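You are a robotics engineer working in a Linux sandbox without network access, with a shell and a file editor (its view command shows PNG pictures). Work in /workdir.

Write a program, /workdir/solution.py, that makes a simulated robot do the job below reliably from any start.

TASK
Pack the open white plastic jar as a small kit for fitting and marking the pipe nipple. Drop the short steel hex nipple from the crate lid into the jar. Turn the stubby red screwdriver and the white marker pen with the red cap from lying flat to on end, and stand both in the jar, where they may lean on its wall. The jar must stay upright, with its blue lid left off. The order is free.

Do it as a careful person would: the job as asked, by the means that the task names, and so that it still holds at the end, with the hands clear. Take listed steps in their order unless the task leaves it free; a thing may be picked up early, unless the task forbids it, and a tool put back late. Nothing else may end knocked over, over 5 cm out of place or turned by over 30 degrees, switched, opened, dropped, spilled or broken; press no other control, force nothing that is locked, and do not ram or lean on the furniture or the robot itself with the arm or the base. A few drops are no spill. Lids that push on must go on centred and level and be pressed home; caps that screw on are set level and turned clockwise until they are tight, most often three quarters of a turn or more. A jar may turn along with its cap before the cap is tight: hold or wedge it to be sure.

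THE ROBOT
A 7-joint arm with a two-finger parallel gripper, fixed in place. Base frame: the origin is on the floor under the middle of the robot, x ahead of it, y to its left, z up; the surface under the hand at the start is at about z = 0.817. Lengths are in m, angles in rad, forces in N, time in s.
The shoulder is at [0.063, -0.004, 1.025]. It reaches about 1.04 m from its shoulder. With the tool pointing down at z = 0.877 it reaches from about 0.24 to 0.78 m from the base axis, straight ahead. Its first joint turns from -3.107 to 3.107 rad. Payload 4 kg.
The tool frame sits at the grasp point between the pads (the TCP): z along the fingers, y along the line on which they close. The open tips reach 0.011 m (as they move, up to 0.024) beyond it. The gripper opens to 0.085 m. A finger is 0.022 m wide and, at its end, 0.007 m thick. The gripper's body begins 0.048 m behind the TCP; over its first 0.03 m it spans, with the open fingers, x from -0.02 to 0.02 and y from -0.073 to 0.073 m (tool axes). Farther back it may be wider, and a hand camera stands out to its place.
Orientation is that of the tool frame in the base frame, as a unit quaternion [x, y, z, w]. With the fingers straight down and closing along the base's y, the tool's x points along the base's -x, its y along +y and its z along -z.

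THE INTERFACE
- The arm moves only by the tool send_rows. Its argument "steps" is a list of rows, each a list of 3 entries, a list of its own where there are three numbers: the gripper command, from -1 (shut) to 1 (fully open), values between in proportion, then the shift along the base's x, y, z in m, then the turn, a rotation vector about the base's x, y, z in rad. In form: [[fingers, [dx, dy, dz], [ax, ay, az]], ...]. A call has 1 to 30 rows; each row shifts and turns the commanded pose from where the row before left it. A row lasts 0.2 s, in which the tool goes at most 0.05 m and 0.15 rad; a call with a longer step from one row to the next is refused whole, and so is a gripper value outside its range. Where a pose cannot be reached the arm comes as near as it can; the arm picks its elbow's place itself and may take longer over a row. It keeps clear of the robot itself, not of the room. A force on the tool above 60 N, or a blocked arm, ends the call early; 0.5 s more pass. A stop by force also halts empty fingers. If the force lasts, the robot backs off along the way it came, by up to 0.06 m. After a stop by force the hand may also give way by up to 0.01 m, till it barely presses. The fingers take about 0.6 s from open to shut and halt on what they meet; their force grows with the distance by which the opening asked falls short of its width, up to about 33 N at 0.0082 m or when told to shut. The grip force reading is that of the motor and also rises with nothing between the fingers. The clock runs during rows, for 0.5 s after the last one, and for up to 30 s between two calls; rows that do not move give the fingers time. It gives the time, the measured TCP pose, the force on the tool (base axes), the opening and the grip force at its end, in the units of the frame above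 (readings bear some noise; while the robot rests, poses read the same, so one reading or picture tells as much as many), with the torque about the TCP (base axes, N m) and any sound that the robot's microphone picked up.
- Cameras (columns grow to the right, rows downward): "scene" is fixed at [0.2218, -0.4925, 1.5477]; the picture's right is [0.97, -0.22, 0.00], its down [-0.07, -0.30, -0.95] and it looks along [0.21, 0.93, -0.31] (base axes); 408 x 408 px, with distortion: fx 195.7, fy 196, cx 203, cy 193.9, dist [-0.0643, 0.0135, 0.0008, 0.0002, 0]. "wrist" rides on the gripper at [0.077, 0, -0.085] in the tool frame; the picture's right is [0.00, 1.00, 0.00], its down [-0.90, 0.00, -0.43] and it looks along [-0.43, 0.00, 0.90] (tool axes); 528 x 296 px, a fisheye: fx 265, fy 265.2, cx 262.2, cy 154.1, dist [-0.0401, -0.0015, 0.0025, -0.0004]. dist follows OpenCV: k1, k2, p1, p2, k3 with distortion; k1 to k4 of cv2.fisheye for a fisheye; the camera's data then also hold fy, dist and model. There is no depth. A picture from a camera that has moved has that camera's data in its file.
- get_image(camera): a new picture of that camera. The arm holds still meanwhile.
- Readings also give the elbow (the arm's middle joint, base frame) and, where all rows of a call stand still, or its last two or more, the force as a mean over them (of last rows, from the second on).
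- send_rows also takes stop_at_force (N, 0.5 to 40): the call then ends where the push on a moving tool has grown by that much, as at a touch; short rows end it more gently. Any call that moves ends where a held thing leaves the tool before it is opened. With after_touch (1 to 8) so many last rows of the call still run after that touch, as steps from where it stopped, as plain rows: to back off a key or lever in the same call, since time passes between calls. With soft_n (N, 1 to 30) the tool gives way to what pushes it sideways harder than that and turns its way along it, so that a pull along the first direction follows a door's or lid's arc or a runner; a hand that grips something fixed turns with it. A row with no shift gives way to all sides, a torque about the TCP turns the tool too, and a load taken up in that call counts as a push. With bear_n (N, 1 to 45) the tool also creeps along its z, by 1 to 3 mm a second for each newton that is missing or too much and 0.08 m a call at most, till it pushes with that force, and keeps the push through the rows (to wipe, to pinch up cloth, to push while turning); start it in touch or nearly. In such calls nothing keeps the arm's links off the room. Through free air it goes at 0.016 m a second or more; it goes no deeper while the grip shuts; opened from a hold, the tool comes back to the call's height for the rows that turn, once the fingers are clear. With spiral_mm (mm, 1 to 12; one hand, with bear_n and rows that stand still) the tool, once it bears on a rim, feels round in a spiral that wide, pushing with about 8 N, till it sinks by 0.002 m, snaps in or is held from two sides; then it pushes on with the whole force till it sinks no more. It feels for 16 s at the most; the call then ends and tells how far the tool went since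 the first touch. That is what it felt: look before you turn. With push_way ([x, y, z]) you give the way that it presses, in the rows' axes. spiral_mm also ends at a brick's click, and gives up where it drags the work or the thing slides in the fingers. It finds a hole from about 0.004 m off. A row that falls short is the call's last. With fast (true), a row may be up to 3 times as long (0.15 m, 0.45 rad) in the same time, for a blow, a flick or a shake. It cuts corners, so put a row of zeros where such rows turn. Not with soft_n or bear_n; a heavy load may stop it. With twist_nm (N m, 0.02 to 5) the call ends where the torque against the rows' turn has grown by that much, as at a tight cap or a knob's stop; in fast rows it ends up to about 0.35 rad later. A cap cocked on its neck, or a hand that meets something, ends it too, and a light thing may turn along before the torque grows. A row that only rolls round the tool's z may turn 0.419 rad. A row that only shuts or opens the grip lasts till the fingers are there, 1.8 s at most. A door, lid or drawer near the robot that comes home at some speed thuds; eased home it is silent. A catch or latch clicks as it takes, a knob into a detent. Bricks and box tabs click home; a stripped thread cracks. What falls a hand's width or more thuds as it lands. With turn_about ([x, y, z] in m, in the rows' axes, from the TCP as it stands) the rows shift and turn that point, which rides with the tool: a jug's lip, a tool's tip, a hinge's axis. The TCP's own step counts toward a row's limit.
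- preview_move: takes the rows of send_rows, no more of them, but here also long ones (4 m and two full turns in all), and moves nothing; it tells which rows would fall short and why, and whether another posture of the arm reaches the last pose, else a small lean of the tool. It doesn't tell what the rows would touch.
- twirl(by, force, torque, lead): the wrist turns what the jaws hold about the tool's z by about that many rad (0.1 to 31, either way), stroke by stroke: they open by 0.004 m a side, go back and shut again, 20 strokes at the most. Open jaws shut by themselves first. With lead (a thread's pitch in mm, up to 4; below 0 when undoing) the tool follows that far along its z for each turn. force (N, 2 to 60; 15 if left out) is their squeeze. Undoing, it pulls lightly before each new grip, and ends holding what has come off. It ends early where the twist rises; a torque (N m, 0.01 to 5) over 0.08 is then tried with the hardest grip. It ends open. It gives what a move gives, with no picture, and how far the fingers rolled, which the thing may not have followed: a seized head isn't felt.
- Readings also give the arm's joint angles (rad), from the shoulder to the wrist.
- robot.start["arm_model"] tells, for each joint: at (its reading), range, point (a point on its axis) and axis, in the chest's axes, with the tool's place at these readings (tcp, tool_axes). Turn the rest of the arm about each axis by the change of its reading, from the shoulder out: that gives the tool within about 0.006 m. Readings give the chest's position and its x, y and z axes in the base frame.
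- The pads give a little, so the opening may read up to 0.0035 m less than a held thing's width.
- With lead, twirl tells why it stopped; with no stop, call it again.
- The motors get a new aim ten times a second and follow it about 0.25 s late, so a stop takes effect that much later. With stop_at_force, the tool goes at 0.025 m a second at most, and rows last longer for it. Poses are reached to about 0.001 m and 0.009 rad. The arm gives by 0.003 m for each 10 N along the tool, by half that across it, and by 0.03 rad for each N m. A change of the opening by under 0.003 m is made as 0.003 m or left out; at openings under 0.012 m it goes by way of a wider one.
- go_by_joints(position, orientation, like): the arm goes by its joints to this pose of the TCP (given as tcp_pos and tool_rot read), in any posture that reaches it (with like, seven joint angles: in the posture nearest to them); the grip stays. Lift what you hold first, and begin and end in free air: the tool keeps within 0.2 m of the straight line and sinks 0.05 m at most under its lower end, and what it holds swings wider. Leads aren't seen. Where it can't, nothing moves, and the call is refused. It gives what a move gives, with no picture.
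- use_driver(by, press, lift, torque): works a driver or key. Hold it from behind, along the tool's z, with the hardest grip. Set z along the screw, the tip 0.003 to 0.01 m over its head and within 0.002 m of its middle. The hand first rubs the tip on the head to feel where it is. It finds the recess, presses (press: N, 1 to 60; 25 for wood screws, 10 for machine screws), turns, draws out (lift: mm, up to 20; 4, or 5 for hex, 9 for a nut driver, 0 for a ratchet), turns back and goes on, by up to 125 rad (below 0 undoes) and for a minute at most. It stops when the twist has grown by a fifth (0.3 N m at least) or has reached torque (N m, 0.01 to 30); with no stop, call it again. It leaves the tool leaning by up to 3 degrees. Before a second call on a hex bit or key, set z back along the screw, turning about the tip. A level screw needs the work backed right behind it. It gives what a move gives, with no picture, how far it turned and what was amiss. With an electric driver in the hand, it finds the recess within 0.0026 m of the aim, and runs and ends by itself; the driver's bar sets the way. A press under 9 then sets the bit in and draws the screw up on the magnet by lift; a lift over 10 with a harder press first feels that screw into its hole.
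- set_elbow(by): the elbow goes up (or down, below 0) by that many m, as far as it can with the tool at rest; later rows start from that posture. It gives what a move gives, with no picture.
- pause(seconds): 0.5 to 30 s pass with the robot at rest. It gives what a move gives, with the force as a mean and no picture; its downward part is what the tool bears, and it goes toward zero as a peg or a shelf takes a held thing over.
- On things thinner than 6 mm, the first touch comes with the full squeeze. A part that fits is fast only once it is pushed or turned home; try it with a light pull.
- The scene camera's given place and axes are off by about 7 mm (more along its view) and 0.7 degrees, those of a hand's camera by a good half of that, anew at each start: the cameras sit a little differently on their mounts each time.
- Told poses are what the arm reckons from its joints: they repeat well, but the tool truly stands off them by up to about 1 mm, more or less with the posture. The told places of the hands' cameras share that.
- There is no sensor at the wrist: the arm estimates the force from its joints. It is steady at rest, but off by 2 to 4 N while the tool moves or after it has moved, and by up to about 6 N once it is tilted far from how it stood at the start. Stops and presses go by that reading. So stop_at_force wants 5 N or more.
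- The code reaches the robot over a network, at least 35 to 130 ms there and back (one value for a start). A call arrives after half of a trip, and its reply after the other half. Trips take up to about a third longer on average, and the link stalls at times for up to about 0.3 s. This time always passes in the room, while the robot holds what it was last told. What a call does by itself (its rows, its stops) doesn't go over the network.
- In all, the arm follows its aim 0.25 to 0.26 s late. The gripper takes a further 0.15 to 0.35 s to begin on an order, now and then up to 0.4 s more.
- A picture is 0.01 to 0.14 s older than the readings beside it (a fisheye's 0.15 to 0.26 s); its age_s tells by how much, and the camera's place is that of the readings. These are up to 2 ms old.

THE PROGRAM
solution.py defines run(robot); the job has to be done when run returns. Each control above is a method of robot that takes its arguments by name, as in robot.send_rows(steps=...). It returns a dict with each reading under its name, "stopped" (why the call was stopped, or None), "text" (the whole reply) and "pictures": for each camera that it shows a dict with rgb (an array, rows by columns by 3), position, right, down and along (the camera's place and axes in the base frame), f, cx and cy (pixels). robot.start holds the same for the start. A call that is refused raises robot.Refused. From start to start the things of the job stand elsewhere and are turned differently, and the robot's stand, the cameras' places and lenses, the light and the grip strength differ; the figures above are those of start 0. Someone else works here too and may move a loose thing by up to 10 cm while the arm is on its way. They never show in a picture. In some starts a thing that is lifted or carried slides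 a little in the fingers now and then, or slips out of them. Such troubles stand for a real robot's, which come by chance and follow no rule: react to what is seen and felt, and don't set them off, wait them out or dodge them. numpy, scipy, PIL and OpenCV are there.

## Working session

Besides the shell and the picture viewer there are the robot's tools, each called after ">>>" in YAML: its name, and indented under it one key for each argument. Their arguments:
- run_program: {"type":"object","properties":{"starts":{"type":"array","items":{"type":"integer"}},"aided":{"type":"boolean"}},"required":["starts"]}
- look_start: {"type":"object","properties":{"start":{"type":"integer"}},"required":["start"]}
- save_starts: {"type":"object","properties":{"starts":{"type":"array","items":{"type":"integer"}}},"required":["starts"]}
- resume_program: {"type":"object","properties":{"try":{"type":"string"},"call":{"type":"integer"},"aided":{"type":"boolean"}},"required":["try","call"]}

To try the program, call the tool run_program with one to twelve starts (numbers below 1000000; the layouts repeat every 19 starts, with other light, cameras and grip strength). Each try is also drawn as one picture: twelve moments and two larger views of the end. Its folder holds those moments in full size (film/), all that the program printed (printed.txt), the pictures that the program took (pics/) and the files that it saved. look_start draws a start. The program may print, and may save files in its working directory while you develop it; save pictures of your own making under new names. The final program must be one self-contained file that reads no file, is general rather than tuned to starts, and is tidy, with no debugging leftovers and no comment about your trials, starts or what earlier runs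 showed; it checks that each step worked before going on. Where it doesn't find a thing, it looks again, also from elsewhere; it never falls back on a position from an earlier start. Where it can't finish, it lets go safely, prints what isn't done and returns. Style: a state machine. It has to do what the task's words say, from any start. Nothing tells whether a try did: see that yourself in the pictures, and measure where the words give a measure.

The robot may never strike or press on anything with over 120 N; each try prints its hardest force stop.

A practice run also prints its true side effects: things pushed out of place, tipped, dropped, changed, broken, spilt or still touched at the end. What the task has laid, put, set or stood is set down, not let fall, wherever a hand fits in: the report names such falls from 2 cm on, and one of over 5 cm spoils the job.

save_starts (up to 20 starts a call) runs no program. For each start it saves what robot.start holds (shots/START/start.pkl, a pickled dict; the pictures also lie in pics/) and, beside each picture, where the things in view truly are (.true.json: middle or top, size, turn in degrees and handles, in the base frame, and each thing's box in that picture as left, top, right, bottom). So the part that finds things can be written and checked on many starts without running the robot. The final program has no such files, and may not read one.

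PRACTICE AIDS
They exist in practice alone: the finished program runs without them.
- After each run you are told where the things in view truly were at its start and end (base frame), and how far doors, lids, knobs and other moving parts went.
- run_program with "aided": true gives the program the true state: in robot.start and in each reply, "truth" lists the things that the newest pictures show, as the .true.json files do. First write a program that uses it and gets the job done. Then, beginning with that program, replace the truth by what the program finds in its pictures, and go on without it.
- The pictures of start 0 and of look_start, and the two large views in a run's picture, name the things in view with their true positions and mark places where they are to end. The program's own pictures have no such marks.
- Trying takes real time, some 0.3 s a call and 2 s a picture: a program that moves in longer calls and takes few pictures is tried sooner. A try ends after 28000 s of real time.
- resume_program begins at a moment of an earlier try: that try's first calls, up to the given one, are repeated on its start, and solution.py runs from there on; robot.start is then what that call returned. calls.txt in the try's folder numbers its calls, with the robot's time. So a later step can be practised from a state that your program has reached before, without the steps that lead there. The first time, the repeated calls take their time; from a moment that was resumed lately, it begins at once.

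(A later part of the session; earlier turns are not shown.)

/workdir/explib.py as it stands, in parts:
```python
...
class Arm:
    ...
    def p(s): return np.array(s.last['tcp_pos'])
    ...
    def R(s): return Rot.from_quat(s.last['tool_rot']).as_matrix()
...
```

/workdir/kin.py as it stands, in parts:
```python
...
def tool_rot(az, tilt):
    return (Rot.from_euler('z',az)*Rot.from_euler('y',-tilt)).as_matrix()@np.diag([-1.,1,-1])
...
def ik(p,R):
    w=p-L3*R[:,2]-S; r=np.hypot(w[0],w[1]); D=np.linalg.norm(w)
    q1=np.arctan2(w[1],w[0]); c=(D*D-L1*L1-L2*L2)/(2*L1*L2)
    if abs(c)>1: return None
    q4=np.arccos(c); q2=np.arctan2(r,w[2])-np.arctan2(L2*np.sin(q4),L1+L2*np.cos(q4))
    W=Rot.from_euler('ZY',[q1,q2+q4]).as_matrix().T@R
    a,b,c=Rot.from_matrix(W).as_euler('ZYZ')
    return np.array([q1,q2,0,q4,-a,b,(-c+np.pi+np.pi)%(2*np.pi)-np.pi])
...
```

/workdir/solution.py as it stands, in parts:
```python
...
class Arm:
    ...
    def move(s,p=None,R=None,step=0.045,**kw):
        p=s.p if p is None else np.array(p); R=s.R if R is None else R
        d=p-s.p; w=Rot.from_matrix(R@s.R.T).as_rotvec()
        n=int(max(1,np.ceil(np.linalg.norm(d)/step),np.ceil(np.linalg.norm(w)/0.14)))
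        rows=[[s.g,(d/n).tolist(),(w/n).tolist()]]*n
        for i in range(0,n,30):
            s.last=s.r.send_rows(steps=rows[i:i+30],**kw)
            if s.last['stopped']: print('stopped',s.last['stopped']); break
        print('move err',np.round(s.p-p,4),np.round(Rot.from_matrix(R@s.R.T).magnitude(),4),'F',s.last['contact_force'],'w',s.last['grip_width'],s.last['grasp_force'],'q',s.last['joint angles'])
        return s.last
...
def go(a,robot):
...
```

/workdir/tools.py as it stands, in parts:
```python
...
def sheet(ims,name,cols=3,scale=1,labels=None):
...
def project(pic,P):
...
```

```bash
cd /workdir; cat > tmp/fing.py <<'EOF'
import sys; sys.path.insert(0,'.')
from tools import *
from scipy.spatial.transform import Rotation as Rot
def tipz(w): return 0.011+np.sqrt(0.0572**2-(w/2-0.005)**2)-0.0432
L=pickle.load(open('runs/004_start0/log.pkl','rb'))
ims=[]
for l in (L[0],L[17],L[13]):
    pic=l['pic']; w=l['w']; k=3
    im=cv2.resize(np.clip(255*(pic['rgb']/255.)**0.55,0,255).astype(np.uint8),None,fx=k,fy=k,interpolation=cv2.INTER_CUBIC)
    t=tipz(w)
    for sg in (1,-1):
        y=w/2
        prof=[(0.011,y,t-0.0375),(0.011,y,t),(0.011,y+0.0075,t),(0.011,y+0.0075,t-0.019),(0.0135,y+0.014,t-0.0375),(0.0135,y+0.031,t-0.051)]
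        for P in (np.array(prof),np.array([(0.011,y,t),(-0.011,y,t),(-0.011,y,t-0.0375),(0.011,y,t-0.0375)])):
            P=P*[1,sg,1]
            uv=(project(pic,l['tcp']+P@l['R'].T)+0.5)*k
            cv2.polylines(im,[uv.astype(np.int32)],False,(0,255,0),1)
    ims.append(im[150*k:])
    print(w,l['R'].T@(pic['position']-l['tcp']),l['R'].T@pic['along'])
sheet(ims,'tmp/a.png',cols=1)
for s in range(19):
    d=pickle.load(open(f'shots/{s}/start.pkl','rb')); p=d['pictures']['wrist']; R=Rot.from_quat(d['tool_rot']).as_matrix()
    print(s,np.round(R.T@(p['position']-d['tcp_pos']),4),np.round(R.T@p['along'],3),np.round(R.T@p['right'],3),p['f'],p['fy'],p['cx'],p['cy'],p['dist'],d['grip_width'])
EOF
python3 tmp/fing.py
```

```text
0.0852 [ 0.07631594  0.00088804 -0.08529589] [-0.42960558  0.00116061  0.90302296]
0.0436 [ 0.07743173  0.00119051 -0.08494486] [-4.30611167e-01  1.01459211e-04  9.02482993e-01]
0.0 [ 0.07641828  0.00108276 -0.0846408 ] [-4.29005769e-01  6.76688480e-04  9.03331059e-01]
0 [ 0.0771 -0.0014 -0.0852] [-0.43  -0.001  0.903] [0.001 1.    0.002] 265.0 265.2 262.2 154.1 [-0.0401 -0.0015  0.0025 -0.0004] 0.0852
1 [ 0.0777  0.     -0.0851] [-0.43   0.001  0.903] [ 0.001  1.    -0.   ] 265.0 265.2 262.2 154.1 [-0.0401 -0.0015  0.0025 -0.0004] 0.0853
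2 [ 0.0755  0.     -0.0852] [-0.431 -0.     0.903] [-0.  1.  0.] 265.0 265.2 262.2 154.1 [-0.0401 -0.0015  0.0025 -0.0004] 0.0852
3 [ 0.0757 -0.0009 -0.0854] [-0.43   0.002  0.903] [ 0.002  1.    -0.001] 265.0 265.2 262.2 154.1 [-0.0401 -0.0015  0.0025 -0.0004] 0.0851
4 [ 0.0759 -0.0005 -0.0854] [-0.431  0.001  0.902] [ 0.001  1.    -0.   ] 265.0 265.2 262.2 154.1 [-0.0401 -0.0015  0.0025 -0.0004] 0.0853
5 [ 0.0778 -0.0012 -0.0849] [-0.429 -0.     0.903] [-0.001  1.    -0.   ] 265.0 265.2 262.2 154.1 [-0.0401 -0.0015  0.0025 -0.0004] 0.0851
6 [ 0.0752 -0.0009 -0.0851] [-0.43   0.001  0.903] [-0.002  1.    -0.001] 265.0 265.2 262.2 154.1 [-0.0401 -0.0015  0.0025 -0.0004] 0.0851
7 [ 0.0781  0.     -0.085 ] [-0.431  0.     0.902] [ 0.  1. -0.] 265.0 265.2 262.2 154.1 [-0.0401 -0.0015  0.0025 -0.0004] 0.0851
8 [ 0.0757 -0.0007 -0.0848] [-0.429  0.001  0.903] [-0.     1.    -0.001] 265.0 265.2 262.2 154.1 [-0.0401 -0.0015  0.0025 -0.0004] 0.0851
9 [ 0.0757  0.0012 -0.0852] [-0.429 -0.002  0.903] [-0.001  1.     0.001] 265.0 265.2 262.2 154.1 [-0.0401 -0.0015  0.0025 -0.0004] 0.0853
10 [ 0.0767 -0.0016 -0.0855] [-0.429 -0.001  0.903] [-0.001  1.     0.001] 265.0 265.2 262.2 154.1 [-0.0401 -0.0015  0.0025 -0.0004] 0.0851
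11 [ 0.0754 -0.0008 -0.085 ] [-0.43   0.002  0.903] [ 0.001  1.    -0.001] 265.0 265.2 262.2 154.1 [-0.0401 -0.0015  0.0025 -0.0004] 0.0853
12 [ 0.0769 -0.0015 -0.0852] [-0.431 -0.001  0.902] [0.    1.    0.001] 265.0 265.2 262.2 154.1 [-0.0401 -0.0015  0.0025 -0.0004] 0.0853
13 [ 0.0769 -0.0011 -0.0852] [-0.43  -0.     0.903] [0.    1.    0.001] 265.0 265.2 262.2 154.1 [-0.0401 -0.0015  0.0025 -0.0004] 0.0852
14 [ 0.078   0.     -0.0849] [-0.43   0.001  0.903] [ 0.001  1.    -0.   ] 265.0 265.2 262.2 154.1 [-0.0401 -0.0015  0.0025 -0.0004] 0.0853
15 [ 0.0784 -0.0006 -0.0852] [-0.431 -0.     0.902] [-0.001  1.    -0.   ] 265.0 265.2 262.2 154.1 [-0.0401 -0.0015  0.0025 -0.0004] 0.0851
16 [ 0.0778 -0.0012 -0.0853] [-0.432  0.     0.902] [-0.001  1.    -0.001] 265.0 265.2 262.2 154.1 [-0.0401 -0.0015  0.0025 -0.0004] 0.0853
17 [ 0.0735  0.0002 -0.0803] [-0.429 -0.001  0.903] [-0.001  1.     0.001] 265.0 265.2 262.2 154.1 [-0.0401 -0.0015  0.0025 -0.0004] 0.0853
18 [ 0.0781  0.0003 -0.0849] [-0.432 -0.002  0.902] [-0.001  1.     0.001] 265.0 265.2 262.2 154.1 [-0.0401 -0.0015  0.0025 -0.0004] 0.085
```

View /workdir/tmp/a.png

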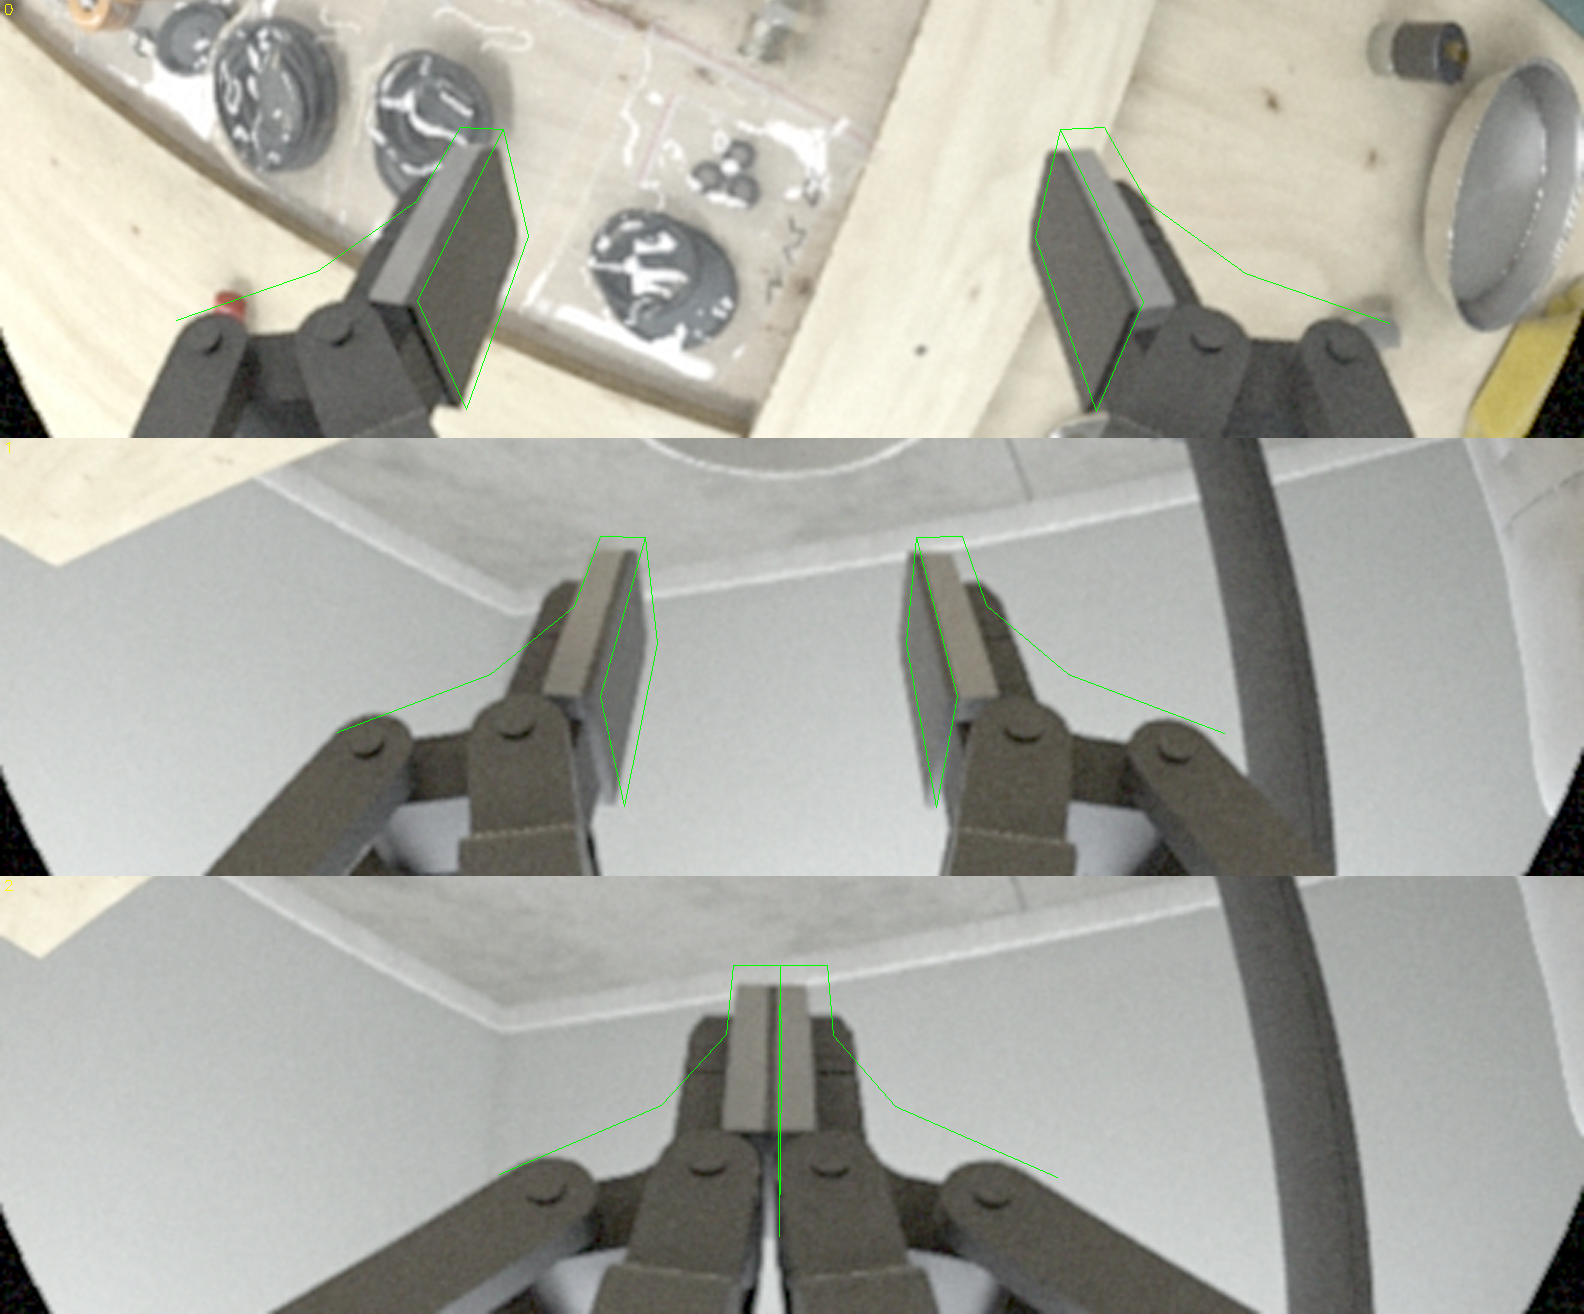

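```bash
mkdir -p /workdir/src; cd /workdir/src; cat > a_head.py <<'EOF'
"""Pack the open jar: drop the hex nipple in, then stand the screwdriver and the marker in it.

A rod (screwdriver, marker) is gripped near one end with the hand slanted along it, so that
pitching the hand by a right angle brings it on end.  A rod that lies badly for that is first
turned on the bench.  Things are found with the wrist camera, and every step is checked.
"""
from collections import namedtuple

import cv2
import numpy as np
from scipy.optimize import least_squares
from scipy.spatial.transform import Rotation

rad = np.radians
UP = np.array([0.0, 0.0, 1.0])

BENCH = 0.817                   # height of the plank that the jar stands on
LID = BENCH - 0.017             # height of the crate lid between the planks
JAR_RIM = BENCH + 0.088
JAR_FLOOR = BENCH + 0.004
JAR_BORE, JAR_LIP, JAR_RADIUS = 0.039, 0.041, 0.044


# ------------------------------------------------------------------ things

def unit(v):
    return v / (np.linalg.norm(v, axis=-1, keepdims=True) + 1e-12)


def level(angle):
    return np.array([np.cos(angle), np.sin(angle), 0.0])


def heading(v):
    return np.arctan2(v[1], v[0])


class Shape:
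    """A body of revolution: (station, radius) pairs in mm from one end to the other."""

    def __init__(self, name, outline, width):
        self.name, self.width = name, width
        stations, self.radii = np.array(outline, float).T / 1000
        self.half = stations[-1] / 2
        self.stations = stations - self.half

    def radius(self, s):
        return np.interp(s, self.stations, self.radii)


NIPPLE = Shape("nipple", [(0, 9), (15, 9.5), (15.1, 12), (21.9, 12), (22, 9.5), (37, 9)], 0.024)
SCREWDRIVER = Shape("screwdriver", [(0, 0.5), (4, 3), (39.9, 3), (40, 10), (41.5, 12.5), (45, 13.7), (51, 12.7),
                                    (56, 15), (63, 16.8), (75, 17.5), (85, 17.8), (90, 14), (93.5, 8), (95, 0)], 0.036)
MARKER = Shape("marker", [(0, 7.5), (2, 8.8), (135, 9), (137, 7.5)], 0.020)


class Thing(namedtuple("Thing", "shape centre axis")):
    """A shape at a place; the axis runs from tip to butt, or from tail to cap."""

    def at(self, s):
        return self.centre + np.multiply.outer(s, self.axis)

    def balls(self):
        """Centres and radii of balls that fill it."""
        s = np.linspace(-self.shape.half, self.shape.half, int(self.shape.half / 0.003))
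        r = self.shape.radius(s)
        inner = self.shape.half - 0.6 * r
        return self.at(np.clip(s, -inner, inner)), r

    def lowest(self):
        return np.min(self.at(self.shape.stations)[:, 2] - self.shape.radii * np.hypot(*self.axis[:2]))

    def highest(self):
        return np.max(self.at(self.shape.stations)[:, 2] + self.shape.radii * np.hypot(*self.axis[:2]))

    def lean(self):
        return np.arccos(min(1.0, abs(self.axis[2])))

    def in_tool(self, pose):
        return Thing(self.shape, (self.centre - pose.p) @ pose.R, self.axis @ pose.R)

    def in_base(self, pose):
        return Thing(self.shape, pose.p + pose.R @ self.centre, pose.R @ self.axis)

EOF
cat > b_arm.py <<'EOF'

# ------------------------------------------------------------------ the arm

class Pose(namedtuple("Pose", "p yaw tilt")):
    """A TCP pose whose fingers close level.  The camera faces `yaw`; `tilt` swings the fingers that way."""

    @property
    def R(self):
        ahead, s, c = level(self.yaw), np.sin(self.tilt), np.cos(self.tilt)
        return np.column_stack([-c * ahead - s * UP, level(self.yaw + np.pi / 2), s * ahead - c * UP])

    def shifted(self, by):
        return self._replace(p=self.p + by)


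def finger_reach(opening):
    """How far the finger tips lie beyond the TCP."""
    return np.sqrt(0.0572 ** 2 - (opening / 2 - 0.005) ** 2) - 0.0322


def hand_points(opening):
    """Points on the hull of fingers, palm, wrist and camera, in the tool frame."""
    tip, y = finger_reach(opening), opening / 2
    sections = np.array([(tip, 0.011, y, y + 0.007), (tip - 0.010, 0.011, y, y + 0.007),
                         (tip - 0.012, 0.011, y, y + 0.0135), (tip - 0.037, 0.011, y, y + 0.0135),
                         (tip - 0.040, 0.019, y, y + 0.016), (tip - 0.045, 0.019, y, y + 0.034),
                         (-0.048, 0.020, 0, min(y + 0.05, 0.073)), (-0.080, 0.030, 0, 0.073)])[::-1]
    points = []
    for z in np.concatenate([np.arange(tip, tip - 0.05, -0.003), np.arange(tip - 0.05, -0.08, -0.007)]):
        x, near, far = (np.interp(z, sections[:, 0], sections[:, k]) for k in (1, 2, 3))
        points += [(a, side * b, z) for a in (-x, 0, x) for b in np.linspace(near, far, 4) for side in (1, -1)]
    ring = np.array([level(a) for a in np.linspace(0, 2 * np.pi, 20, endpoint=False)])
    wrist = [0.047 * ring - z * UP for z in np.arange(0.09, 0.31, 0.015)]
    camera = [r * ring + (x, 0, z) for x, z, r in ((0.075, -0.068, 0.022), (0.08, -0.085, 0.027),
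                                                   (0.08, -0.11, 0.027), (0.05, -0.16, 0.04))]
    return np.vstack([points, *wrist, *camera])


class Arm:
    """Moves the tool, and knows which poses the joints allow."""

    def __init__(self, robot):
        self.robot, self.reading, self.grip_command = robot, robot.start, 1.0
        model = robot.start["arm_model"]
        joints = np.array(model["point"])
        self.shoulder = np.array(robot.start["chest position"]) + (*joints[0, :2], joints[1, 2])
        self.links = np.linalg.norm(np.diff([*joints[1::2], model["tcp"]], axis=0), axis=1)
        self.limits = np.array(model["range"])

    @property
    def p(self):
        return np.array(self.reading["tcp_pos"])

    @property
    def R(self):
        return Rotation.from_quat(self.reading["tool_rot"]).as_matrix()

    @property
    def opening(self):
        return self.reading["grip_width"]

    @property
    def pose(self):
        R = self.R
        yaw = heading(R[:, 1]) - np.pi / 2
        return Pose(self.p, yaw, np.arctan2(R[:, 2] @ level(yaw), -R[2, 2]))

    def polar(self, point):
        """Bearing and distance of a point from the arm's first axis."""
        offset = point[:2] - self.shoulder[:2]
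        return heading(offset), np.linalg.norm(offset)

    def joints(self, pose):
        """Joint angles with the elbow straight up, or None out of reach."""
        upper, fore, hand = self.links
        R = pose.R
        wrist = pose.p - hand * R[:, 2] - self.shoulder
        bend = (wrist @ wrist - upper ** 2 - fore ** 2) / (2 * upper * fore)
        if abs(bend) > 1:
            return None
        turn, elbow = heading(wrist), np.arccos(bend)
        lift = np.arctan2(np.hypot(*wrist[:2]), wrist[2]) - np.arctan2(fore * np.sin(elbow), upper + fore * bend)
        forearm = Pose(None, turn, np.pi - lift - elbow).R * (-1, -1, 1) * (1, -1, 1) * (-1, 1, 1) * (1, 1, 1)
        W = forearm.T @ R
        return np.array([turn, lift, 0, elbow, -heading(W[:, 2]), np.arccos(W[2, 2]), np.arctan2(W[2, 1], W[2, 0])])

    def slack(self, *poses):
        """The least room (rad) that any joint has left, to its end or to a stretched elbow or wrist."""
        least = np.inf
        for pose in poses:
            q = self.joints(pose)
            if q is None:
                return -1.0
            least = min(least, np.min(q - self.limits[:, 0]), np.min(self.limits[:, 1] - q), q[3] - 0.2, q[5] - 0.2)
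        return least

    def sweep(self, a, b):
        """Poses from a to b round the arm's first axis, never rolling the wrist through its stop."""
        def spread(pose):
            bearing, distance = self.polar(pose.p)
            return np.array([bearing, distance, pose.p[2], (pose.yaw - bearing) % (2 * np.pi), pose.tilt])
        start, end = spread(a), spread(b)
        change = end - start
        way = np.linalg.norm([change[0] * max(start[1], end[1]), change[1], change[2]])
        count = int(max(way / 0.03, np.hypot(change[0] + change[3], change[4]) / 0.11)) + 1
        return [Pose(np.append(self.shoulder[:2] + distance * level(bearing)[:2], z), bearing + roll, tilt)
                for bearing, distance, z, roll, tilt in np.linspace(start, end, count + 1)]

    def follow(self, poses, step=0.04, **options):
        """Go through the poses in straight pieces; tells whether the last one was reached unstopped."""
        rows, p, R = [], self.p, self.R
        for pose in poses:
            shift, turn = pose.p - p, Rotation.from_matrix(pose.R @ R.T).as_rotvec()
            count = int(max(np.linalg.norm(shift) / step, np.linalg.norm(turn) / 0.14)) + 1
            rows += [[self.grip_command, (shift / count).tolist(), (turn / count).tolist()]] * count
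            p, R = pose.p, pose.R
        if not options:
            rows.append([self.grip_command, [0, 0, 0], [0, 0, 0]])
        for first in range(0, len(rows), 30):
            self.reading = self.robot.send_rows(steps=rows[first:first + 30], **options)
            if self.reading["stopped"]:
                return False
        return self.is_at(poses[-1])

    def is_at(self, pose):
        return np.linalg.norm(self.p - pose.p) < 0.004 and Rotation.from_matrix(pose.R @ self.R.T).magnitude() < 0.03

    def swing(self, pose):
        """Go by the joints, in free air, into the posture with the elbow up."""
        like = self.joints(pose)
        try:
            self.reading = self.robot.go_by_joints(position=pose.p.tolist(), like=like.tolist(),
                                                   orientation=Rotation.from_matrix(pose.R).as_quat().tolist())
        except self.robot.Refused:
            return False
        return self.is_at(pose)

    def grip(self, opening):
        """Set the fingers' opening; 0 is the full squeeze."""
        self.grip_command = float(np.clip(opening / 0.0425 - 1, -1, 1))
        self.reading = self.robot.send_rows(steps=[[self.grip_command, [0, 0, 0], [0, 0, 0]]])

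EOF
cd /workdir; cat > tmp/t.py <<'EOF'
import sys,pickle; sys.path.insert(0,'.')
exec(open('src/a_head.py').read()+open('src/b_arm.py').read())
import kin, itertools
class Rb: start=pickle.load(open('shots/0/start.pkl','rb'))
a=Arm(Rb); print(a.links,a.shoulder)
P=Pose(np.array([0.4,0.2,0.9]),2.0,-0.6)
print(np.abs(P.R-kin.tool_rot(2.0,-0.6)).max(), a.joints(P), kin.ik(P.p,P.R))
q=kin.ik(P.p,P.R)
print(Rotation.from_euler('ZY',[q[0],q[1]+q[3]]).as_matrix()); print(Pose(None,q[0],np.pi-q[1]-q[3]).R)
EOF
python3 tmp/t.py
```

```text
[0.42080355 0.31441034 0.30950015] [0.06   0.     1.0248]
2.220446049250313e-16 [ 0.93069919  0.56899261  0.          1.79415446  0.56979368  1.16250415
 -2.40623122] [ 0.93069903  0.56901603  0.          1.79412733  0.56979289  1.16250722
 -2.40622893]
[[-0.42526066 -0.80203765  0.4193912 ]
 [-0.57105342  0.59727348  0.56317172]
 [-0.70217616  0.         -0.71200326]]
[[-0.42526066 -0.80203765  0.4193912 ]
 [-0.57105342  0.59727348  0.56317172]
 [-0.70217616  0.         -0.71200326]]
```

```bash
cd /workdir/src; df -h . | tail -1; sed -i 's/ \* (-1, -1, 1) \* (1, -1, 1) \* (-1, 1, 1) \* (1, 1, 1)//' b_arm.py
python3 - <<'EOF'
s=open('a_head.py').read()
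s=s.replace('''    """A body of revolution: (station, radius) pairs in mm from one end to the other."""

    def __init__(self, name, outline, width):
        self.name, self.width = name, width
''','''    """A body of revolution, from (station, radius) pairs in mm; lying, its axis is `rest` high."""

    def __init__(self, name, outline, width, rest):
        self.name, self.width, self.rest = name, width, rest
''').replace("(37, 9)], 0.024)","(37, 9)], 0.024, 0.0105)").replace("(95, 0)], 0.036)","(95, 0)],\n                    0.036, 0.0165)").replace("(137, 7.5)], 0.020)","(137, 7.5)], 0.020, 0.009)")
open('a_head.py','w').write(s)
EOF
cat > d_plan.py <<'EOF'

# ------------------------------------------------------------------ planning

class World:
    """Where the jar and the things were last seen."""

    def __init__(self):
        self.jar = None             # middle of the rim
        self.things = {}

    def gap(self, points, radii=0.0, ignore=None):
        """The least distance from these points (or balls) to the jar's wall and to the things."""
        across = np.linalg.norm(points[:, :2] - self.jar[:2], axis=1)
        outside = np.maximum(JAR_BORE - across, across - JAR_RADIUS)
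        above = points[:, 2] - JAR_RIM
        gaps = np.where(above > 0, np.hypot(np.maximum(outside, 0), above), outside)
        for shape, thing in self.things.items():
            if shape is not ignore:
                centres, sizes = thing.balls()
                near = np.linalg.norm(points - thing.centre, axis=1) < shape.half + 0.05
                distance = np.linalg.norm(points[near, None] - centres, axis=2) - sizes
                gaps[near] = np.minimum(gaps[near], distance.min(axis=1))
        return np.min(gaps - radii)

    def in_jar(self, thing):
        lower_end = thing.at(-np.sign(thing.axis[2]) * thing.shape.half)
        return np.linalg.norm(lower_end[:2] - self.jar[:2]) < JAR_RADIUS and lower_end[2] < JAR_RIM - 0.03

    def ceiling(self, ignore=None):
        """The height above which the way is free."""
        return max([JAR_RIM] + [t.highest() for s, t in self.things.items() if s is not ignore]) + 0.02


Grip = namedtuple("Grip", "station turn tilt width opening")    # turn: the hand's yaw less the thing's heading


def grip_pose(thing, grip):
    """The pose whose pads lie across the thing at the grip's station, their corners just off the ground."""
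    point = thing.at(grip.station)
    below = min(thing.shape.rest, point[2] - thing.lowest()) - 0.0012
    past = min((below - 0.011 * abs(np.sin(grip.tilt))) / np.cos(grip.tilt), 0.014)
    pose = Pose(point, heading(thing.axis) + grip.turn, grip.tilt)
    return pose.shifted((past - finger_reach(grip.width)) * pose.R[:, 2])


def packing_grips(shape):
    """Grips from which a thing can go straight into the jar, the best first."""
    if shape is NIPPLE:
        sides = [Grip(0, turn, rad(tilt), 0.024, 0.034) for tilt in (0, -15, 15, -30, 30, -42) for turn in (0, np.pi)]
        ends = [Grip(0, turn, rad(tilt), 0.037, 0.048) for tilt in (0, -15, 15, -30, 30, -42) for turn in rad([90, 270])]
        return sides + ends
    if shape is SCREWDRIVER:
        return [Grip(0.028, 0, rad(tilt), 0.036, 0.056) for tilt in (-52, -47, -56)]
    return [Grip(0.040 * end, turn, rad(tilt), 0.018, 0.038)
            for tilt in (-40, -34) for end, turn in ((-1, np.pi), (1, 0))]


def turning_grips(shape):
    """Grips for moving a rod on the bench, the best first."""
    stations = (0.020, 0.028, -0.015) if shape is SCREWDRIVER else (0, -0.02, 0.02, -0.045, 0.045)
    return [Grip(s, turn, rad(tilt), 2 * shape.radius(s), 2 * shape.radius(s) + margin)
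            for margin in (0.02, 0.01) for s in stations for tilt in (0, -15, 15, -30, 30, -45) for turn in (0, np.pi)]


class Planner:
    """Chooses grips, ways and release poses that the arm reaches and that touch nothing."""

    def __init__(self, arm, world):
        self.arm, self.world = arm, world
        self.hulls = {}

    def hull(self, pose, opening):
        key = round(opening, 3)
        if key not in self.hulls:
            self.hulls[key] = hand_points(key)
        return pose.p + self.hulls[key] @ pose.R.T

    def raised(self, pose, height, load=None):
        """The pose, lifted till hand and load (given in the tool frame) are above that height."""
        lowest = self.hull(pose, 0.03)[:, 2].min()
        if load:
            lowest = min(lowest, load.in_base(pose).lowest())
        return pose.shifted(max(0.0, height - lowest) * UP)

    def route(self, a, b, height, load=None):
        """Poses up from a, across above that height and down to b; None where the joints forbid it."""
        top_a, top_b = self.raised(a, height, load), self.raised(b, height, load)
        best, best_slack = None, 0.03
        for tilt in (None, rad(-15), 0.0, rad(-30), rad(15)):
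            stops = [top_a, top_b]
            if tilt is not None:
                stops[1:1] = [top_a._replace(tilt=tilt), top_b._replace(tilt=tilt)]
            poses = [self.raised(pose, height, load)
                     for start, end in zip(stops, stops[1:]) for pose in self.arm.sweep(start, end)]
            slack = self.arm.slack(*poses[1:], b)
            if slack > best_slack:
                best, best_slack = poses + [b], slack
            if slack > 0.12:
                break
        return best

    def view_pose(self, point, height):
        """A pose with the camera that high above the point, looking down as nearly as the arm can."""
        bearing = self.arm.polar(point)[0]
        for back in (0, 0.05, 0.1, 0.15, 0.2, -0.05, -0.1):
            for tilt in rad([-25, -35, -12, 0]):
                pose = Pose(np.zeros(3), bearing + np.pi, tilt)
                pose = pose.shifted((*point[:2], height) - pose.R @ CAMERA_MOUNT - back * level(bearing))
                if self.arm.slack(pose) > 0.1:
                    return pose
        return None

    def rate_grip(self, thing, grip):
        """Room for the hand (m) and for the joints (rad) on the way down to this grip."""
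        pose = grip_pose(thing, grip)
        slack = self.arm.slack(pose, self.raised(pose, self.world.ceiling()))
        if slack <= 0:
            return -1.0, slack
        hull = self.hull(pose, grip.opening)
        if hull[self.hull(Pose(np.zeros(3), 0, np.pi), grip.opening)[:, 2] < -0.04, 2].min() < thing.lowest() + 0.012:
            return -1.0, slack
        return self.world.gap(hull, ignore=thing.shape), slack

    def choose_grip(self, thing, grips, gap=0.008, slack=0.12):
        for grip in grips:
            room = self.rate_grip(thing, grip)
            if room[0] > gap and room[1] > slack:
                return grip
        return None

    def choose_lay(self, thing, grip, is_bare):
        """A place and heading near by where the rod, held in that grip, can be laid for packing."""
        shape = thing.shape
        held, start = thing.at(grip.station), grip_pose(thing, grip)
        load = thing.in_tool(start)
        options = []
        for distance in (0, 0.03, 0.06, 0.09, 0.12, 0.16):
            for way in np.linspace(0, 2 * np.pi, 12 if distance else 1, endpoint=False):
                spot = np.append(held[:2] + distance * level(way)[:2], BENCH + shape.rest)
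                bearing = self.arm.polar(spot)[0]
                for side in rad([90, -90, 110, -110, 130, -130, 70, -70]):
                    axis = level(bearing + side)
                    swing = np.arccos(np.clip(axis @ unit(thing.axis * (1, 1, 0)), -1, 1))
                    cost = distance + 0.01 * swing + 0.03 * abs(abs(side) - rad(100))
                    options.append((cost, Thing(shape, spot - grip.station * axis, axis)))
        for margin in (0.04, 0.02):
            for _, laid in sorted(options, key=lambda option: option[0]):
                if not is_bare(laid, margin) or self.world.gap(*laid.balls(), ignore=shape) < margin:
                    continue
                end = grip_pose(laid, grip)
                if (self.choose_grip(laid, [grip], 0.01) and self.choose_grip(laid, packing_grips(shape), 0.02, 0.2)
                        and self.route(start, end, self.world.ceiling(), load)):
                    return laid
        return None

    def choose_foot(self, shape, end, avoid):
        """Where on the jar's floor an upright rod has room, as near the middle as may be."""
        best, best_score = None, -np.inf
        for x in np.arange(-0.027, 0.0271, 0.0015):
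            for y in np.arange(-0.027, 0.0271, 0.0015):
                off = np.hypot(x, y)
                foot = np.append(self.world.jar[:2] + (x, y), JAR_FLOOR)
                if off + shape.radii.max() > JAR_BORE or any(np.linalg.norm((x, y) - a) < 0.008 for a in avoid):
                    continue
                gap = self.world.gap(*Thing(shape, foot + shape.half * UP, end * UP).balls(), ignore=shape)
                score = 10 * min(gap, 0.006) - off
                if score > best_score:
                    best, best_score = foot, score
        return best

    def choose_stand(self, load, foot, start):
        """The pose that holds the rod (tool frame) upright on `foot`, with most room to let go."""
        end = -np.sign(load.axis[0] + load.axis[2])
        down = -end * load.axis
        tilt, tip = np.arctan2(down[0], down[2]), load.at(-end * load.shape.half)
        height, options = self.world.ceiling(load.shape), []
        for yaw in rad(np.arange(0, 360, 10)):
            pose = Pose(np.zeros(3), yaw, tilt)
            pose = pose.shifted(foot - pose.R @ tip)
            slack = self.arm.slack(pose, self.raised(pose, height, load))
            if slack > 0.08:
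                gap = self.world.gap(self.hull(pose, load.shape.width + 0.008), ignore=load.shape)
                roll = [(p.yaw - self.arm.polar(p.p)[0]) % (2 * np.pi) for p in (start, pose)]
                if gap > -0.002:
                    options.append((200 * min(gap, 0.005) + 3 * min(slack, 0.3) - 0.15 * abs(roll[0] - roll[1]), pose))
        for _, pose in sorted(options, key=lambda option: -option[0]):
            if self.route(start, self.raised(pose, height, load), height, load):
                return pose
        return None

    def choose_drop(self, load, opening, start):
        """The pose that holds the nipple (tool frame) deep in the jar, to one side of its middle."""
        bearing = self.arm.polar(self.world.jar)[0]
        roll = np.clip((start.yaw - self.arm.polar(start.p)[0]) % (2 * np.pi), rad(60), rad(300))
        pose = Pose(self.world.jar + 0.04 * UP, bearing + roll, 0.0)
        pose = pose.shifted(0.011 * pose.R[:, 0])
        while pose.p[2] > JAR_FLOOR + 0.04:
            lower = pose.shifted(-0.002 * UP)
            if min(self.world.gap(self.hull(lower, opening), ignore=NIPPLE),
                   self.world.gap(*load.in_base(lower).balls(), ignore=NIPPLE)) < 0.003:
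                break
            pose = lower
        return pose

EOF
cat > e_job.py <<'EOF'

# ------------------------------------------------------------------ the job

class Job:
    """The state machine: each state is a method that returns the next one, or None at the end."""

    ORDER = (NIPPLE, SCREWDRIVER, MARKER)
    TRIES = 9                   # for each thing
    MAX_LEAN = rad(38)

    def __init__(self, robot):
        self.arm, self.world = Arm(robot), World()
        self.planner, self.eyes = Planner(self.arm, self.world), Eyes(robot, self.arm)
        self.home = self.arm.polar(self.arm.p)[0]
        self.tries = dict.fromkeys(self.ORDER, 0)
        self.packed = set()
        self.shape = self.grip = self.lay = self.load = None
        self.failed_grips, self.blocked_feet = [], []

    # -- moves

    def travel(self, pose):
        """Go over everything to the pose."""
        arm = self.arm
        height = self.world.ceiling(self.load and self.shape)
        for _ in range(2):
            route = self.planner.route(arm.pose, pose, height, self.load)
            if route and arm.follow(route):
                return True
            if self.load and not self.holding():
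                return False
            free = [self.planner.raised(p, height + 0.06, self.load) for p in (arm.pose, pose)]
            arm.follow(free[:1])
            if arm.slack(free[1]) < 0 or not arm.swing(free[1]):
                free[1] = self.planner.view_pose(0.45 * level(arm.polar(pose.p)[0]), BENCH + 0.42)
                arm.swing(free[1])
        return False

    def look_from(self, point, height):
        pose = self.planner.view_pose(point, height)
        if pose is None or not self.travel(self.planner.raised(pose, self.world.ceiling())):
            return []
        if abs(self.arm.reading["joint angles"][2]) > 0.3 and self.arm.p[2] > self.world.ceiling() + 0.07:
            self.arm.swing(self.arm.pose)
        return [self.eyes.look()]

    def look_closely(self, point):
        """Two views from above, a little apart."""
        side = 0.04 * level(self.arm.polar(point)[0] + np.pi / 2)
        return self.look_from(point + side, BENCH + 0.3) + self.look_from(point - side, BENCH + 0.26)

    def holding(self):
        return self.grip.width - 0.007 < self.arm.opening < self.grip.width + 0.005

    def let_go(self):
        """Open a little and draw the fingers back along their length."""
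        self.arm.grip(self.arm.opening + 0.008)
        self.load = None
        pose = self.arm.pose
        self.arm.follow([pose.shifted(0.01 * UP - 0.05 * pose.R[:, 2])], step=0.012)

    # -- states

    def survey(self):
        """Look round till the jar and both rods have been seen."""
        self.arm.swing(self.planner.view_pose(self.arm.shoulder + 0.4 * level(self.home), BENCH + 0.36))
        for offset in rad([0, -45, 45, -90, 90, -22, 22, -68, 68]):
            for view in self.look_from(self.arm.shoulder + 0.4 * level(self.home + offset), BENCH + 0.34):
                self.eyes.note(view, self.world)
            if self.world.jar is not None and SCREWDRIVER in self.world.things and MARKER in self.world.things:
                break
        if self.world.jar is None:
            print("The jar was not found.")
            return self.finish
        return self.choose

    def choose(self):
        """Take up the first thing that is not in the jar yet."""
        self.load = None
        for shape in self.ORDER:
            if shape not in self.packed and self.tries[shape] < self.TRIES:
                if shape is not self.shape:
                    self.failed_grips, self.blocked_feet = [], []
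                self.shape = shape
                self.tries[shape] += 1
                return self.locate
        return self.finish

    def search_points(self):
        known = self.world.things.get(self.shape)
        if known:
            yield known.centre
        for distance in (0.66, 0.4) if self.shape is NIPPLE else (0.4, 0.66):
            for offset in rad([0, -35, 35, -70, 70]):
                yield self.arm.shoulder + distance * level(self.home + offset)

    def locate(self):
        """Find the thing where it was last seen or, failing that, anywhere on the bench."""
        shape, world = self.shape, self.world
        self.arm.grip(0.085)
        for point in list(self.search_points()):
            for view in self.look_from(point, BENCH + 0.3):
                self.eyes.note(view, world)
                for guess in self.eyes.guesses(view, shape, world):
                    views = self.look_closely(guess.centre)
                    thing = self.eyes.measure(views, guess, world)
                    if thing:
                        world.things[shape] = thing
                        self.views = views
                        return self.inspect if world.in_jar(thing) else self.plan
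        world.things.pop(shape, None)
        self.tries[shape] += 3
        return self.inspect

    def plan(self):
        """Choose a grip that packs the thing or, if there is none, one that lays it better."""
        thing, planner = self.world.things[self.shape], self.planner
        self.lay = None
        packing = [g for g in packing_grips(self.shape) if g not in self.failed_grips]
        turning = [g for g in turning_grips(self.shape) if g not in self.failed_grips and self.shape is not NIPPLE]
        for gap, slack in ((0.008, 0.12), (0.002, 0.06), (-0.006, 0.06)):
            self.grip = planner.choose_grip(thing, packing, gap, slack)
            if self.grip:
                return self.pick
            for grip in turning:
                if planner.choose_grip(thing, [grip], gap, slack):
                    self.grip = grip
                    self.lay = planner.choose_lay(thing, grip, self.eyes.bare_test(self.views, self.world, thing))
                    if self.lay:
                        return self.pick
        self.failed_grips = []
        self.tries[self.shape] += 2
        return self.choose

    def pick(self):
        """Hover, make sure that the thing still lies there, grip it and lift it."""
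        arm, grip, thing = self.arm, self.grip, self.world.things[self.shape]
        arm.grip(grip.opening)
        hover = grip_pose(thing, grip).shifted(0.06 * UP)
        if not self.travel(self.planner.raised(hover, self.world.ceiling())):
            self.failed_grips.append(grip)
            return self.choose
        for height in (None, 0.045):
            if height:
                arm.follow([grip_pose(thing, grip).shifted(height * UP)])
            view = self.eyes.look()
            thing = self.eyes.confirm(view, self.views, thing, self.world)
            if thing is None:
                return self.choose
        self.world.things[self.shape] = thing
        pose = grip_pose(thing, grip)
        arm.follow([pose.shifted(0.035 * UP)])
        arm.follow([pose], stop_at_force=6)
        if arm.p[2] < pose.p[2] + 0.004:
            arm.grip(0)
            if self.holding():
                self.load = thing.in_tool(arm.pose)
                self.load = self.load._replace(centre=self.load.centre * (1, 0, 1))
                arm.follow([arm.pose.shifted(0.025 * UP)], step=0.015)
                return self.turn if self.lay else self.carry
            arm.grip(grip.opening)
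        self.failed_grips.append(grip)
        arm.follow([arm.pose.shifted(0.05 * UP)])
        return self.choose

    def lost(self):
        """The thing has left the fingers: look for it from where it fell."""
        print(f"The {self.shape.name} slipped out of the fingers.")
        self.world.things[self.shape] = self.load.in_base(self.arm.pose)._replace(axis=level(0))
        self.world.things[self.shape].centre[2] = BENCH + self.shape.rest
        return self.choose

    def turn(self):
        """Lay the rod down with its new heading."""
        arm, world, load = self.arm, self.world, self.load
        end = grip_pose(self.lay, self.grip)
        above = end.shifted(0.025 * UP)
        route = self.planner.route(arm.pose, above, max(BENCH, world.things[self.shape].lowest()) + 0.02, load)
        if route and all(min(world.gap(self.planner.hull(p, arm.opening), ignore=self.shape),
                             world.gap(*load.in_base(p).balls(), ignore=self.shape)) > 0.004 for p in route[2:]):
            arrived = self.holding() and arm.follow(route)
        else:
            arrived = self.holding() and self.travel(above)
        if not self.holding():
            return self.lost
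        if not arrived:
            self.failed_grips.append(self.grip)
        return self.set_down

    def set_down(self):
        """Lower the thing till it touches the bench, and let go."""
        arm = self.arm
        arm.follow([arm.pose.shifted((LID - 0.005 - self.load.in_base(arm.pose).lowest()) * UP)], stop_at_force=6)
        self.world.things[self.shape] = self.load.in_base(arm.pose)
        arm.grip(self.grip.opening)
        self.load = None
        arm.follow([arm.pose.shifted(0.05 * UP)], step=0.02)
        return self.choose

    def release_pose(self):
        """Where the hand is to let go, for the load as it now sits in the fingers."""
        if self.shape is NIPPLE:
            return self.planner.choose_drop(self.load, self.arm.opening + 0.007, self.arm.pose)
        end = -np.sign(self.load.axis[0] + self.load.axis[2])
        foot = self.planner.choose_foot(self.shape, end, self.blocked_feet)
        return None if foot is None else self.planner.choose_stand(self.load, foot, self.arm.pose)

    def carry(self):
        """Bring the thing beside the jar, look at both, then bring it over the jar and look again."""
        world, height = self.world, self.world.ceiling(self.shape)
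        if not self.holding():
            return self.lost
        release = self.release_pose()
        if release is None:
            return self.put_back
        beside = world.jar + 0.07 * level(self.arm.polar(world.jar)[0]) + 0.04 * level(release.yaw)
        goals = [Pose(beside, release.yaw, 0.0), None]
        for goal in goals:
            arrived = self.travel(self.planner.raised(goal or release, height, self.load))
            if not self.holding():
                return self.lost
            if not arrived:
                return self.put_back
            view = self.eyes.look()
            self.load = self.eyes.in_hand(view, self.load)
            if goal and not self.eyes.follow_jar(view, world, self.load):
                return self.put_back
            release = self.release_pose()
            if release is None:
                return self.put_back
        self.release = release
        return self.drop if self.shape is NIPPLE else self.stand

    def put_back(self):
        """Take the thing back to where it lay."""
        self.failed_grips.append(self.grip)
        self.travel(grip_pose(self.world.things[self.shape], self.grip).shifted(0.03 * UP))
        return self.set_down if self.holding() else self.lost

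    def drop(self):
        """Reach into the jar and let the nipple go."""
        arm = self.arm
        arm.follow([self.planner.raised(self.release, JAR_RIM + 0.008, self.load)])
        arm.follow([self.release], stop_at_force=6)
        self.world.things[NIPPLE] = self.load.in_base(arm.pose)
        self.let_go()
        return self.inspect

    def stand(self):
        """Lower the rod till it touches the jar's floor, and let go."""
        arm, release = self.arm, self.release
        above = self.planner.raised(release, self.world.ceiling(self.shape), self.load)
        if not self.travel(above):
            return self.put_back if self.holding() else self.lost
        arm.follow([release.shifted(-0.004 * UP)], stop_at_force=5)
        if not self.holding():
            self.world.things.pop(self.shape)
            self.load = None
            arm.follow([above])
            return self.inspect
        if arm.p[2] > release.p[2] + 0.012:
            foot = self.load.in_base(release).centre
            self.blocked_feet.append(foot[:2] - self.world.jar[:2])
            arm.follow([above], step=0.02)
            return self.carry if len(self.blocked_feet) < 4 else self.put_back
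        self.world.things[self.shape] = self.load.in_base(arm.pose)
        self.let_go()
        return self.inspect

    def inspect(self):
        """Look into the jar and note what is packed."""
        self.load = None
        self.arm.follow([self.planner.raised(self.arm.pose, self.world.ceiling())])
        self.arm.grip(0.085)
        side = 0.025 * level(self.arm.polar(self.world.jar)[0] + np.pi / 2)
        views = []
        for shift in (side, 0, -side):
            views += self.look_from(self.world.jar + shift, BENCH + 0.3)
        self.eyes.contents(views, self.world)
        self.packed = {shape for shape, thing in self.world.things.items()
                       if self.world.in_jar(thing) and (shape is NIPPLE or thing.lean() < self.MAX_LEAN)}
        for shape, thing in self.world.things.items():
            if self.world.in_jar(thing) and shape not in self.packed:
                self.tries[shape] = self.TRIES
        return self.choose

    def finish(self):
        """Take the hand clear and tell what is left undone."""
        self.arm.follow([self.planner.raised(self.arm.pose, self.world.ceiling() + 0.08)])
        undone = [shape.name for shape in self.ORDER if shape not in self.packed]
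        print("Not packed: " + ", ".join(undone) + "." if undone else "All three things are in the jar.")


def run(robot):
    state = Job(robot).survey
    while state:
        state = state()
EOF
cat > c_truth.py <<'EOF'

CAMERA_MOUNT = np.array([0.077, 0.0, -0.085])
def from_truth(T):
    T={t['name']:t for t in T}; out={}
    if 'white parts jar' in T: out['jar']=np.array([*T['white parts jar']['centre'][:2],JAR_RIM])
    t=T.get('steel hex nipple')
    if t: out[NIPPLE]=Thing(NIPPLE,np.array(t['centre']),level(rad(t['yaw']+90)) if abs(t['tilt']-90)<45 else UP)
    t=T.get('stubby screwdriver')
    if t:
        ax=unit(np.array(t['handles'][0])-t['centre'])
        if abs(ax[2])<0.5: ax=-level(rad(t['yaw']))*np.hypot(*ax[:2])+ax[2]*UP
        out[SCREWDRIVER]=Thing(SCREWDRIVER,np.array(t['centre']),ax)
    t=T.get('marker pen'); c=T.get('marker cap')
    if t:
        ax=unit(np.array(c['centre'])-t['centre']) if c else level(rad(t['yaw']-90))
        out[MARKER]=Thing(MARKER,np.array(t['centre'])+0.0055*ax,ax)
    return out
class Eyes:
    def __init__(s,robot,arm): s.robot,s.arm=robot,arm
    def look(s):
        r=s.robot.get_image(camera='wrist'); return from_truth(r['truth'])
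    def note(s,v,w):
        if 'jar' in v: w.jar=v['jar']
        for sh in (SCREWDRIVER,MARKER):
            if sh in v: w.things[sh]=v[sh]
    def guesses(s,v,sh,w): return [v[sh]] if sh in v else []
    def measure(s,vs,g,w):
        for v in vs: s.note(v,w)
        return vs[-1].get(g.shape)
    def confirm(s,v,vs,t,w):
        n=v.get(t.shape)
        if n is None or np.linalg.norm(n.centre-t.centre)>0.01: return None
        return n if n.axis@t.axis>0 else n._replace(axis=-n.axis)
    def bare_test(s,vs,w,t):
        m=s.marker0
        def f(laid,margin):
            d=np.array([m.axis@(p-m.centre) for p in laid.at(np.array([-1,1])*laid.shape.half)])
            return d.max()<0.18-margin and d.min()>-0.115+margin/2
        return f
    def in_hand(s,v,load): return v[load.shape].in_tool(s.arm.pose) if load.shape in v and load.shape is not NIPPLE else load
    def follow_jar(s,v,w,load):
        if 'jar' in v: w.jar=v['jar']
        return True
    def contents(s,vs,w):
        for v in vs:
            s.note(v,w)
            if NIPPLE in v: w.things[NIPPLE]=v[NIPPLE]
_note=Eyes.note
def note2(s,v,w):
    if MARKER in v and not hasattr(s,'marker0'): s.marker0=v[MARKER]._replace(axis=level(np.pi) if v[MARKER].centre[1]>0 else level(np.pi/2))
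    _note(s,v,w)
Eyes.note=note2
EOF
cat > z_debug.py <<'EOF'

import pickle, sys, traceback, time as _time
class _Spy:
    def __init__(s,robot): s.r=robot; s.start=robot.start; s.Refused=robot.Refused; s.log=[]; s.last=robot.start; s.state=''; s.n=0; s.verbose=[]
    def __getattr__(s,name):
        f=getattr(s.r,name)
        def g(**k):
            r=f(**k); s.n+=1
            if name=='get_image':
                import cv2
                p=dict(r['pictures'][k['camera']]); p['png']=cv2.imencode('.png',p.pop('rgb'))[1].tobytes()
                s.log.append(dict(state=s.state,call=s.n,pic=p,truth=r.get('truth'),reading={a:b for a,b in s.last.items() if a not in('pictures','truth')},shape=s.job.shape and s.job.shape.name,held=s.job.load is not None))
            elif 'tcp_pos' in r:
                s.last=r
                bad='out of reach' in r['text']
                if r['stopped'] or bad: print('    call',s.n,name,'|',(r['stopped'] or '')[:70],'|','SHORT' if bad else '',r['tcp_pos'],r['grip_width'],r['contact_force'],r['joint angles'] if bad else '')
                elif name=='go_by_joints': print('    call',s.n,'by joints')
            return r
        return g
def _d(t): return '%s c=%s hd=%.0f pitch=%.0f'%(t.shape.name[:3],np.round(t.centre,4).tolist(),np.degrees(heading(t.axis)),np.degrees(np.arcsin(np.clip(t.axis[2],-1,1))))
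def run(robot):
    spy=_Spy(robot); job=Job(spy); spy.job=job; state=job.survey
    if '_resume' in globals(): state=_resume(job)
    try:
        while state:
            spy.state=n=state.__name__; t0=_time.process_time()
            state=state()
            extra=''
            if n=='locate' and job.shape in job.world.things: extra=_d(job.world.things[job.shape])+' jar %s'%np.round(job.world.jar[:2],4)
            if n=='plan': extra='%s lay %s'%(job.grip and np.round([job.grip.station,np.degrees(job.grip.turn),np.degrees(job.grip.tilt),job.grip.opening],3).tolist(),job.lay and _d(job.lay))
            if n in('pick','carry') and job.load: extra='w %.4f load %s'%(job.arm.opening,_d(job.load))
            if n=='pick' and job.shape in job.world.things: extra+=' at '+_d(job.world.things[job.shape])
            if n in('stand','drop') and job.shape in job.world.things: extra=_d(job.world.things[job.shape])+' off %s tilt %.0f'%(np.round(job.world.things[job.shape].centre[:2]-job.world.jar[:2],4),np.degrees(job.release.tilt))
            if n=='inspect': extra='jar %s '%np.round(job.world.jar[:2],4)+' | '.join(_d(t) for t in job.world.things.values() if job.world.in_jar(t))
            if n!='choose': print('[%d %.0fs cpu%.1f] %s %s'%(spy.n,spy.last['time'],_time.process_time()-t0,n,extra))
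    finally:
        pickle.dump(spy.log,open('log.pkl','wb'))
        print('\n'*3+' '*1900+'.')
EOF
cat > ../build.sh <<'EOF'
#!/bin/bash
cd /workdir/src
case $1 in
 truth) cat a_head.py b_arm.py c_truth.py d_plan.py e_job.py z_debug.py $2 > ../solution.py;;
 debug) cat a_head.py b_arm.py c_eyes.py d_plan.py e_job.py z_debug.py $2 > ../solution.py;;
 final) cat a_head.py b_arm.py c_eyes.py d_plan.py e_job.py > ../solution.py;;
esac
python3 -m py_compile ../solution.py
EOF
chmod +x ../build.sh
python3 - <<'EOF'
s=open('d_plan.py').read()
s=s.replace('''        across = np.linalg.norm(points[:, :2] - self.jar[:2], axis=1)''','''        across = np.linalg.norm(points[:, :2] - self.jar[:2], axis=1)''')
s=s.replace('''        if hull[self.hull(Pose(np.zeros(3), 0, np.pi), grip.opening)[:, 2] < -0.04, 2].min() < thing.lowest() + 0.012:
''','''        if hull[(hull - pose.p) @ pose.R[:, 2] < -0.04, 2].min() < thing.lowest() + 0.012:
''')
open('d_plan.py','w').write(s)
EOF
../build.sh truth
```

```text
/dev/vda        252G  1.5G   80G   2% /
```

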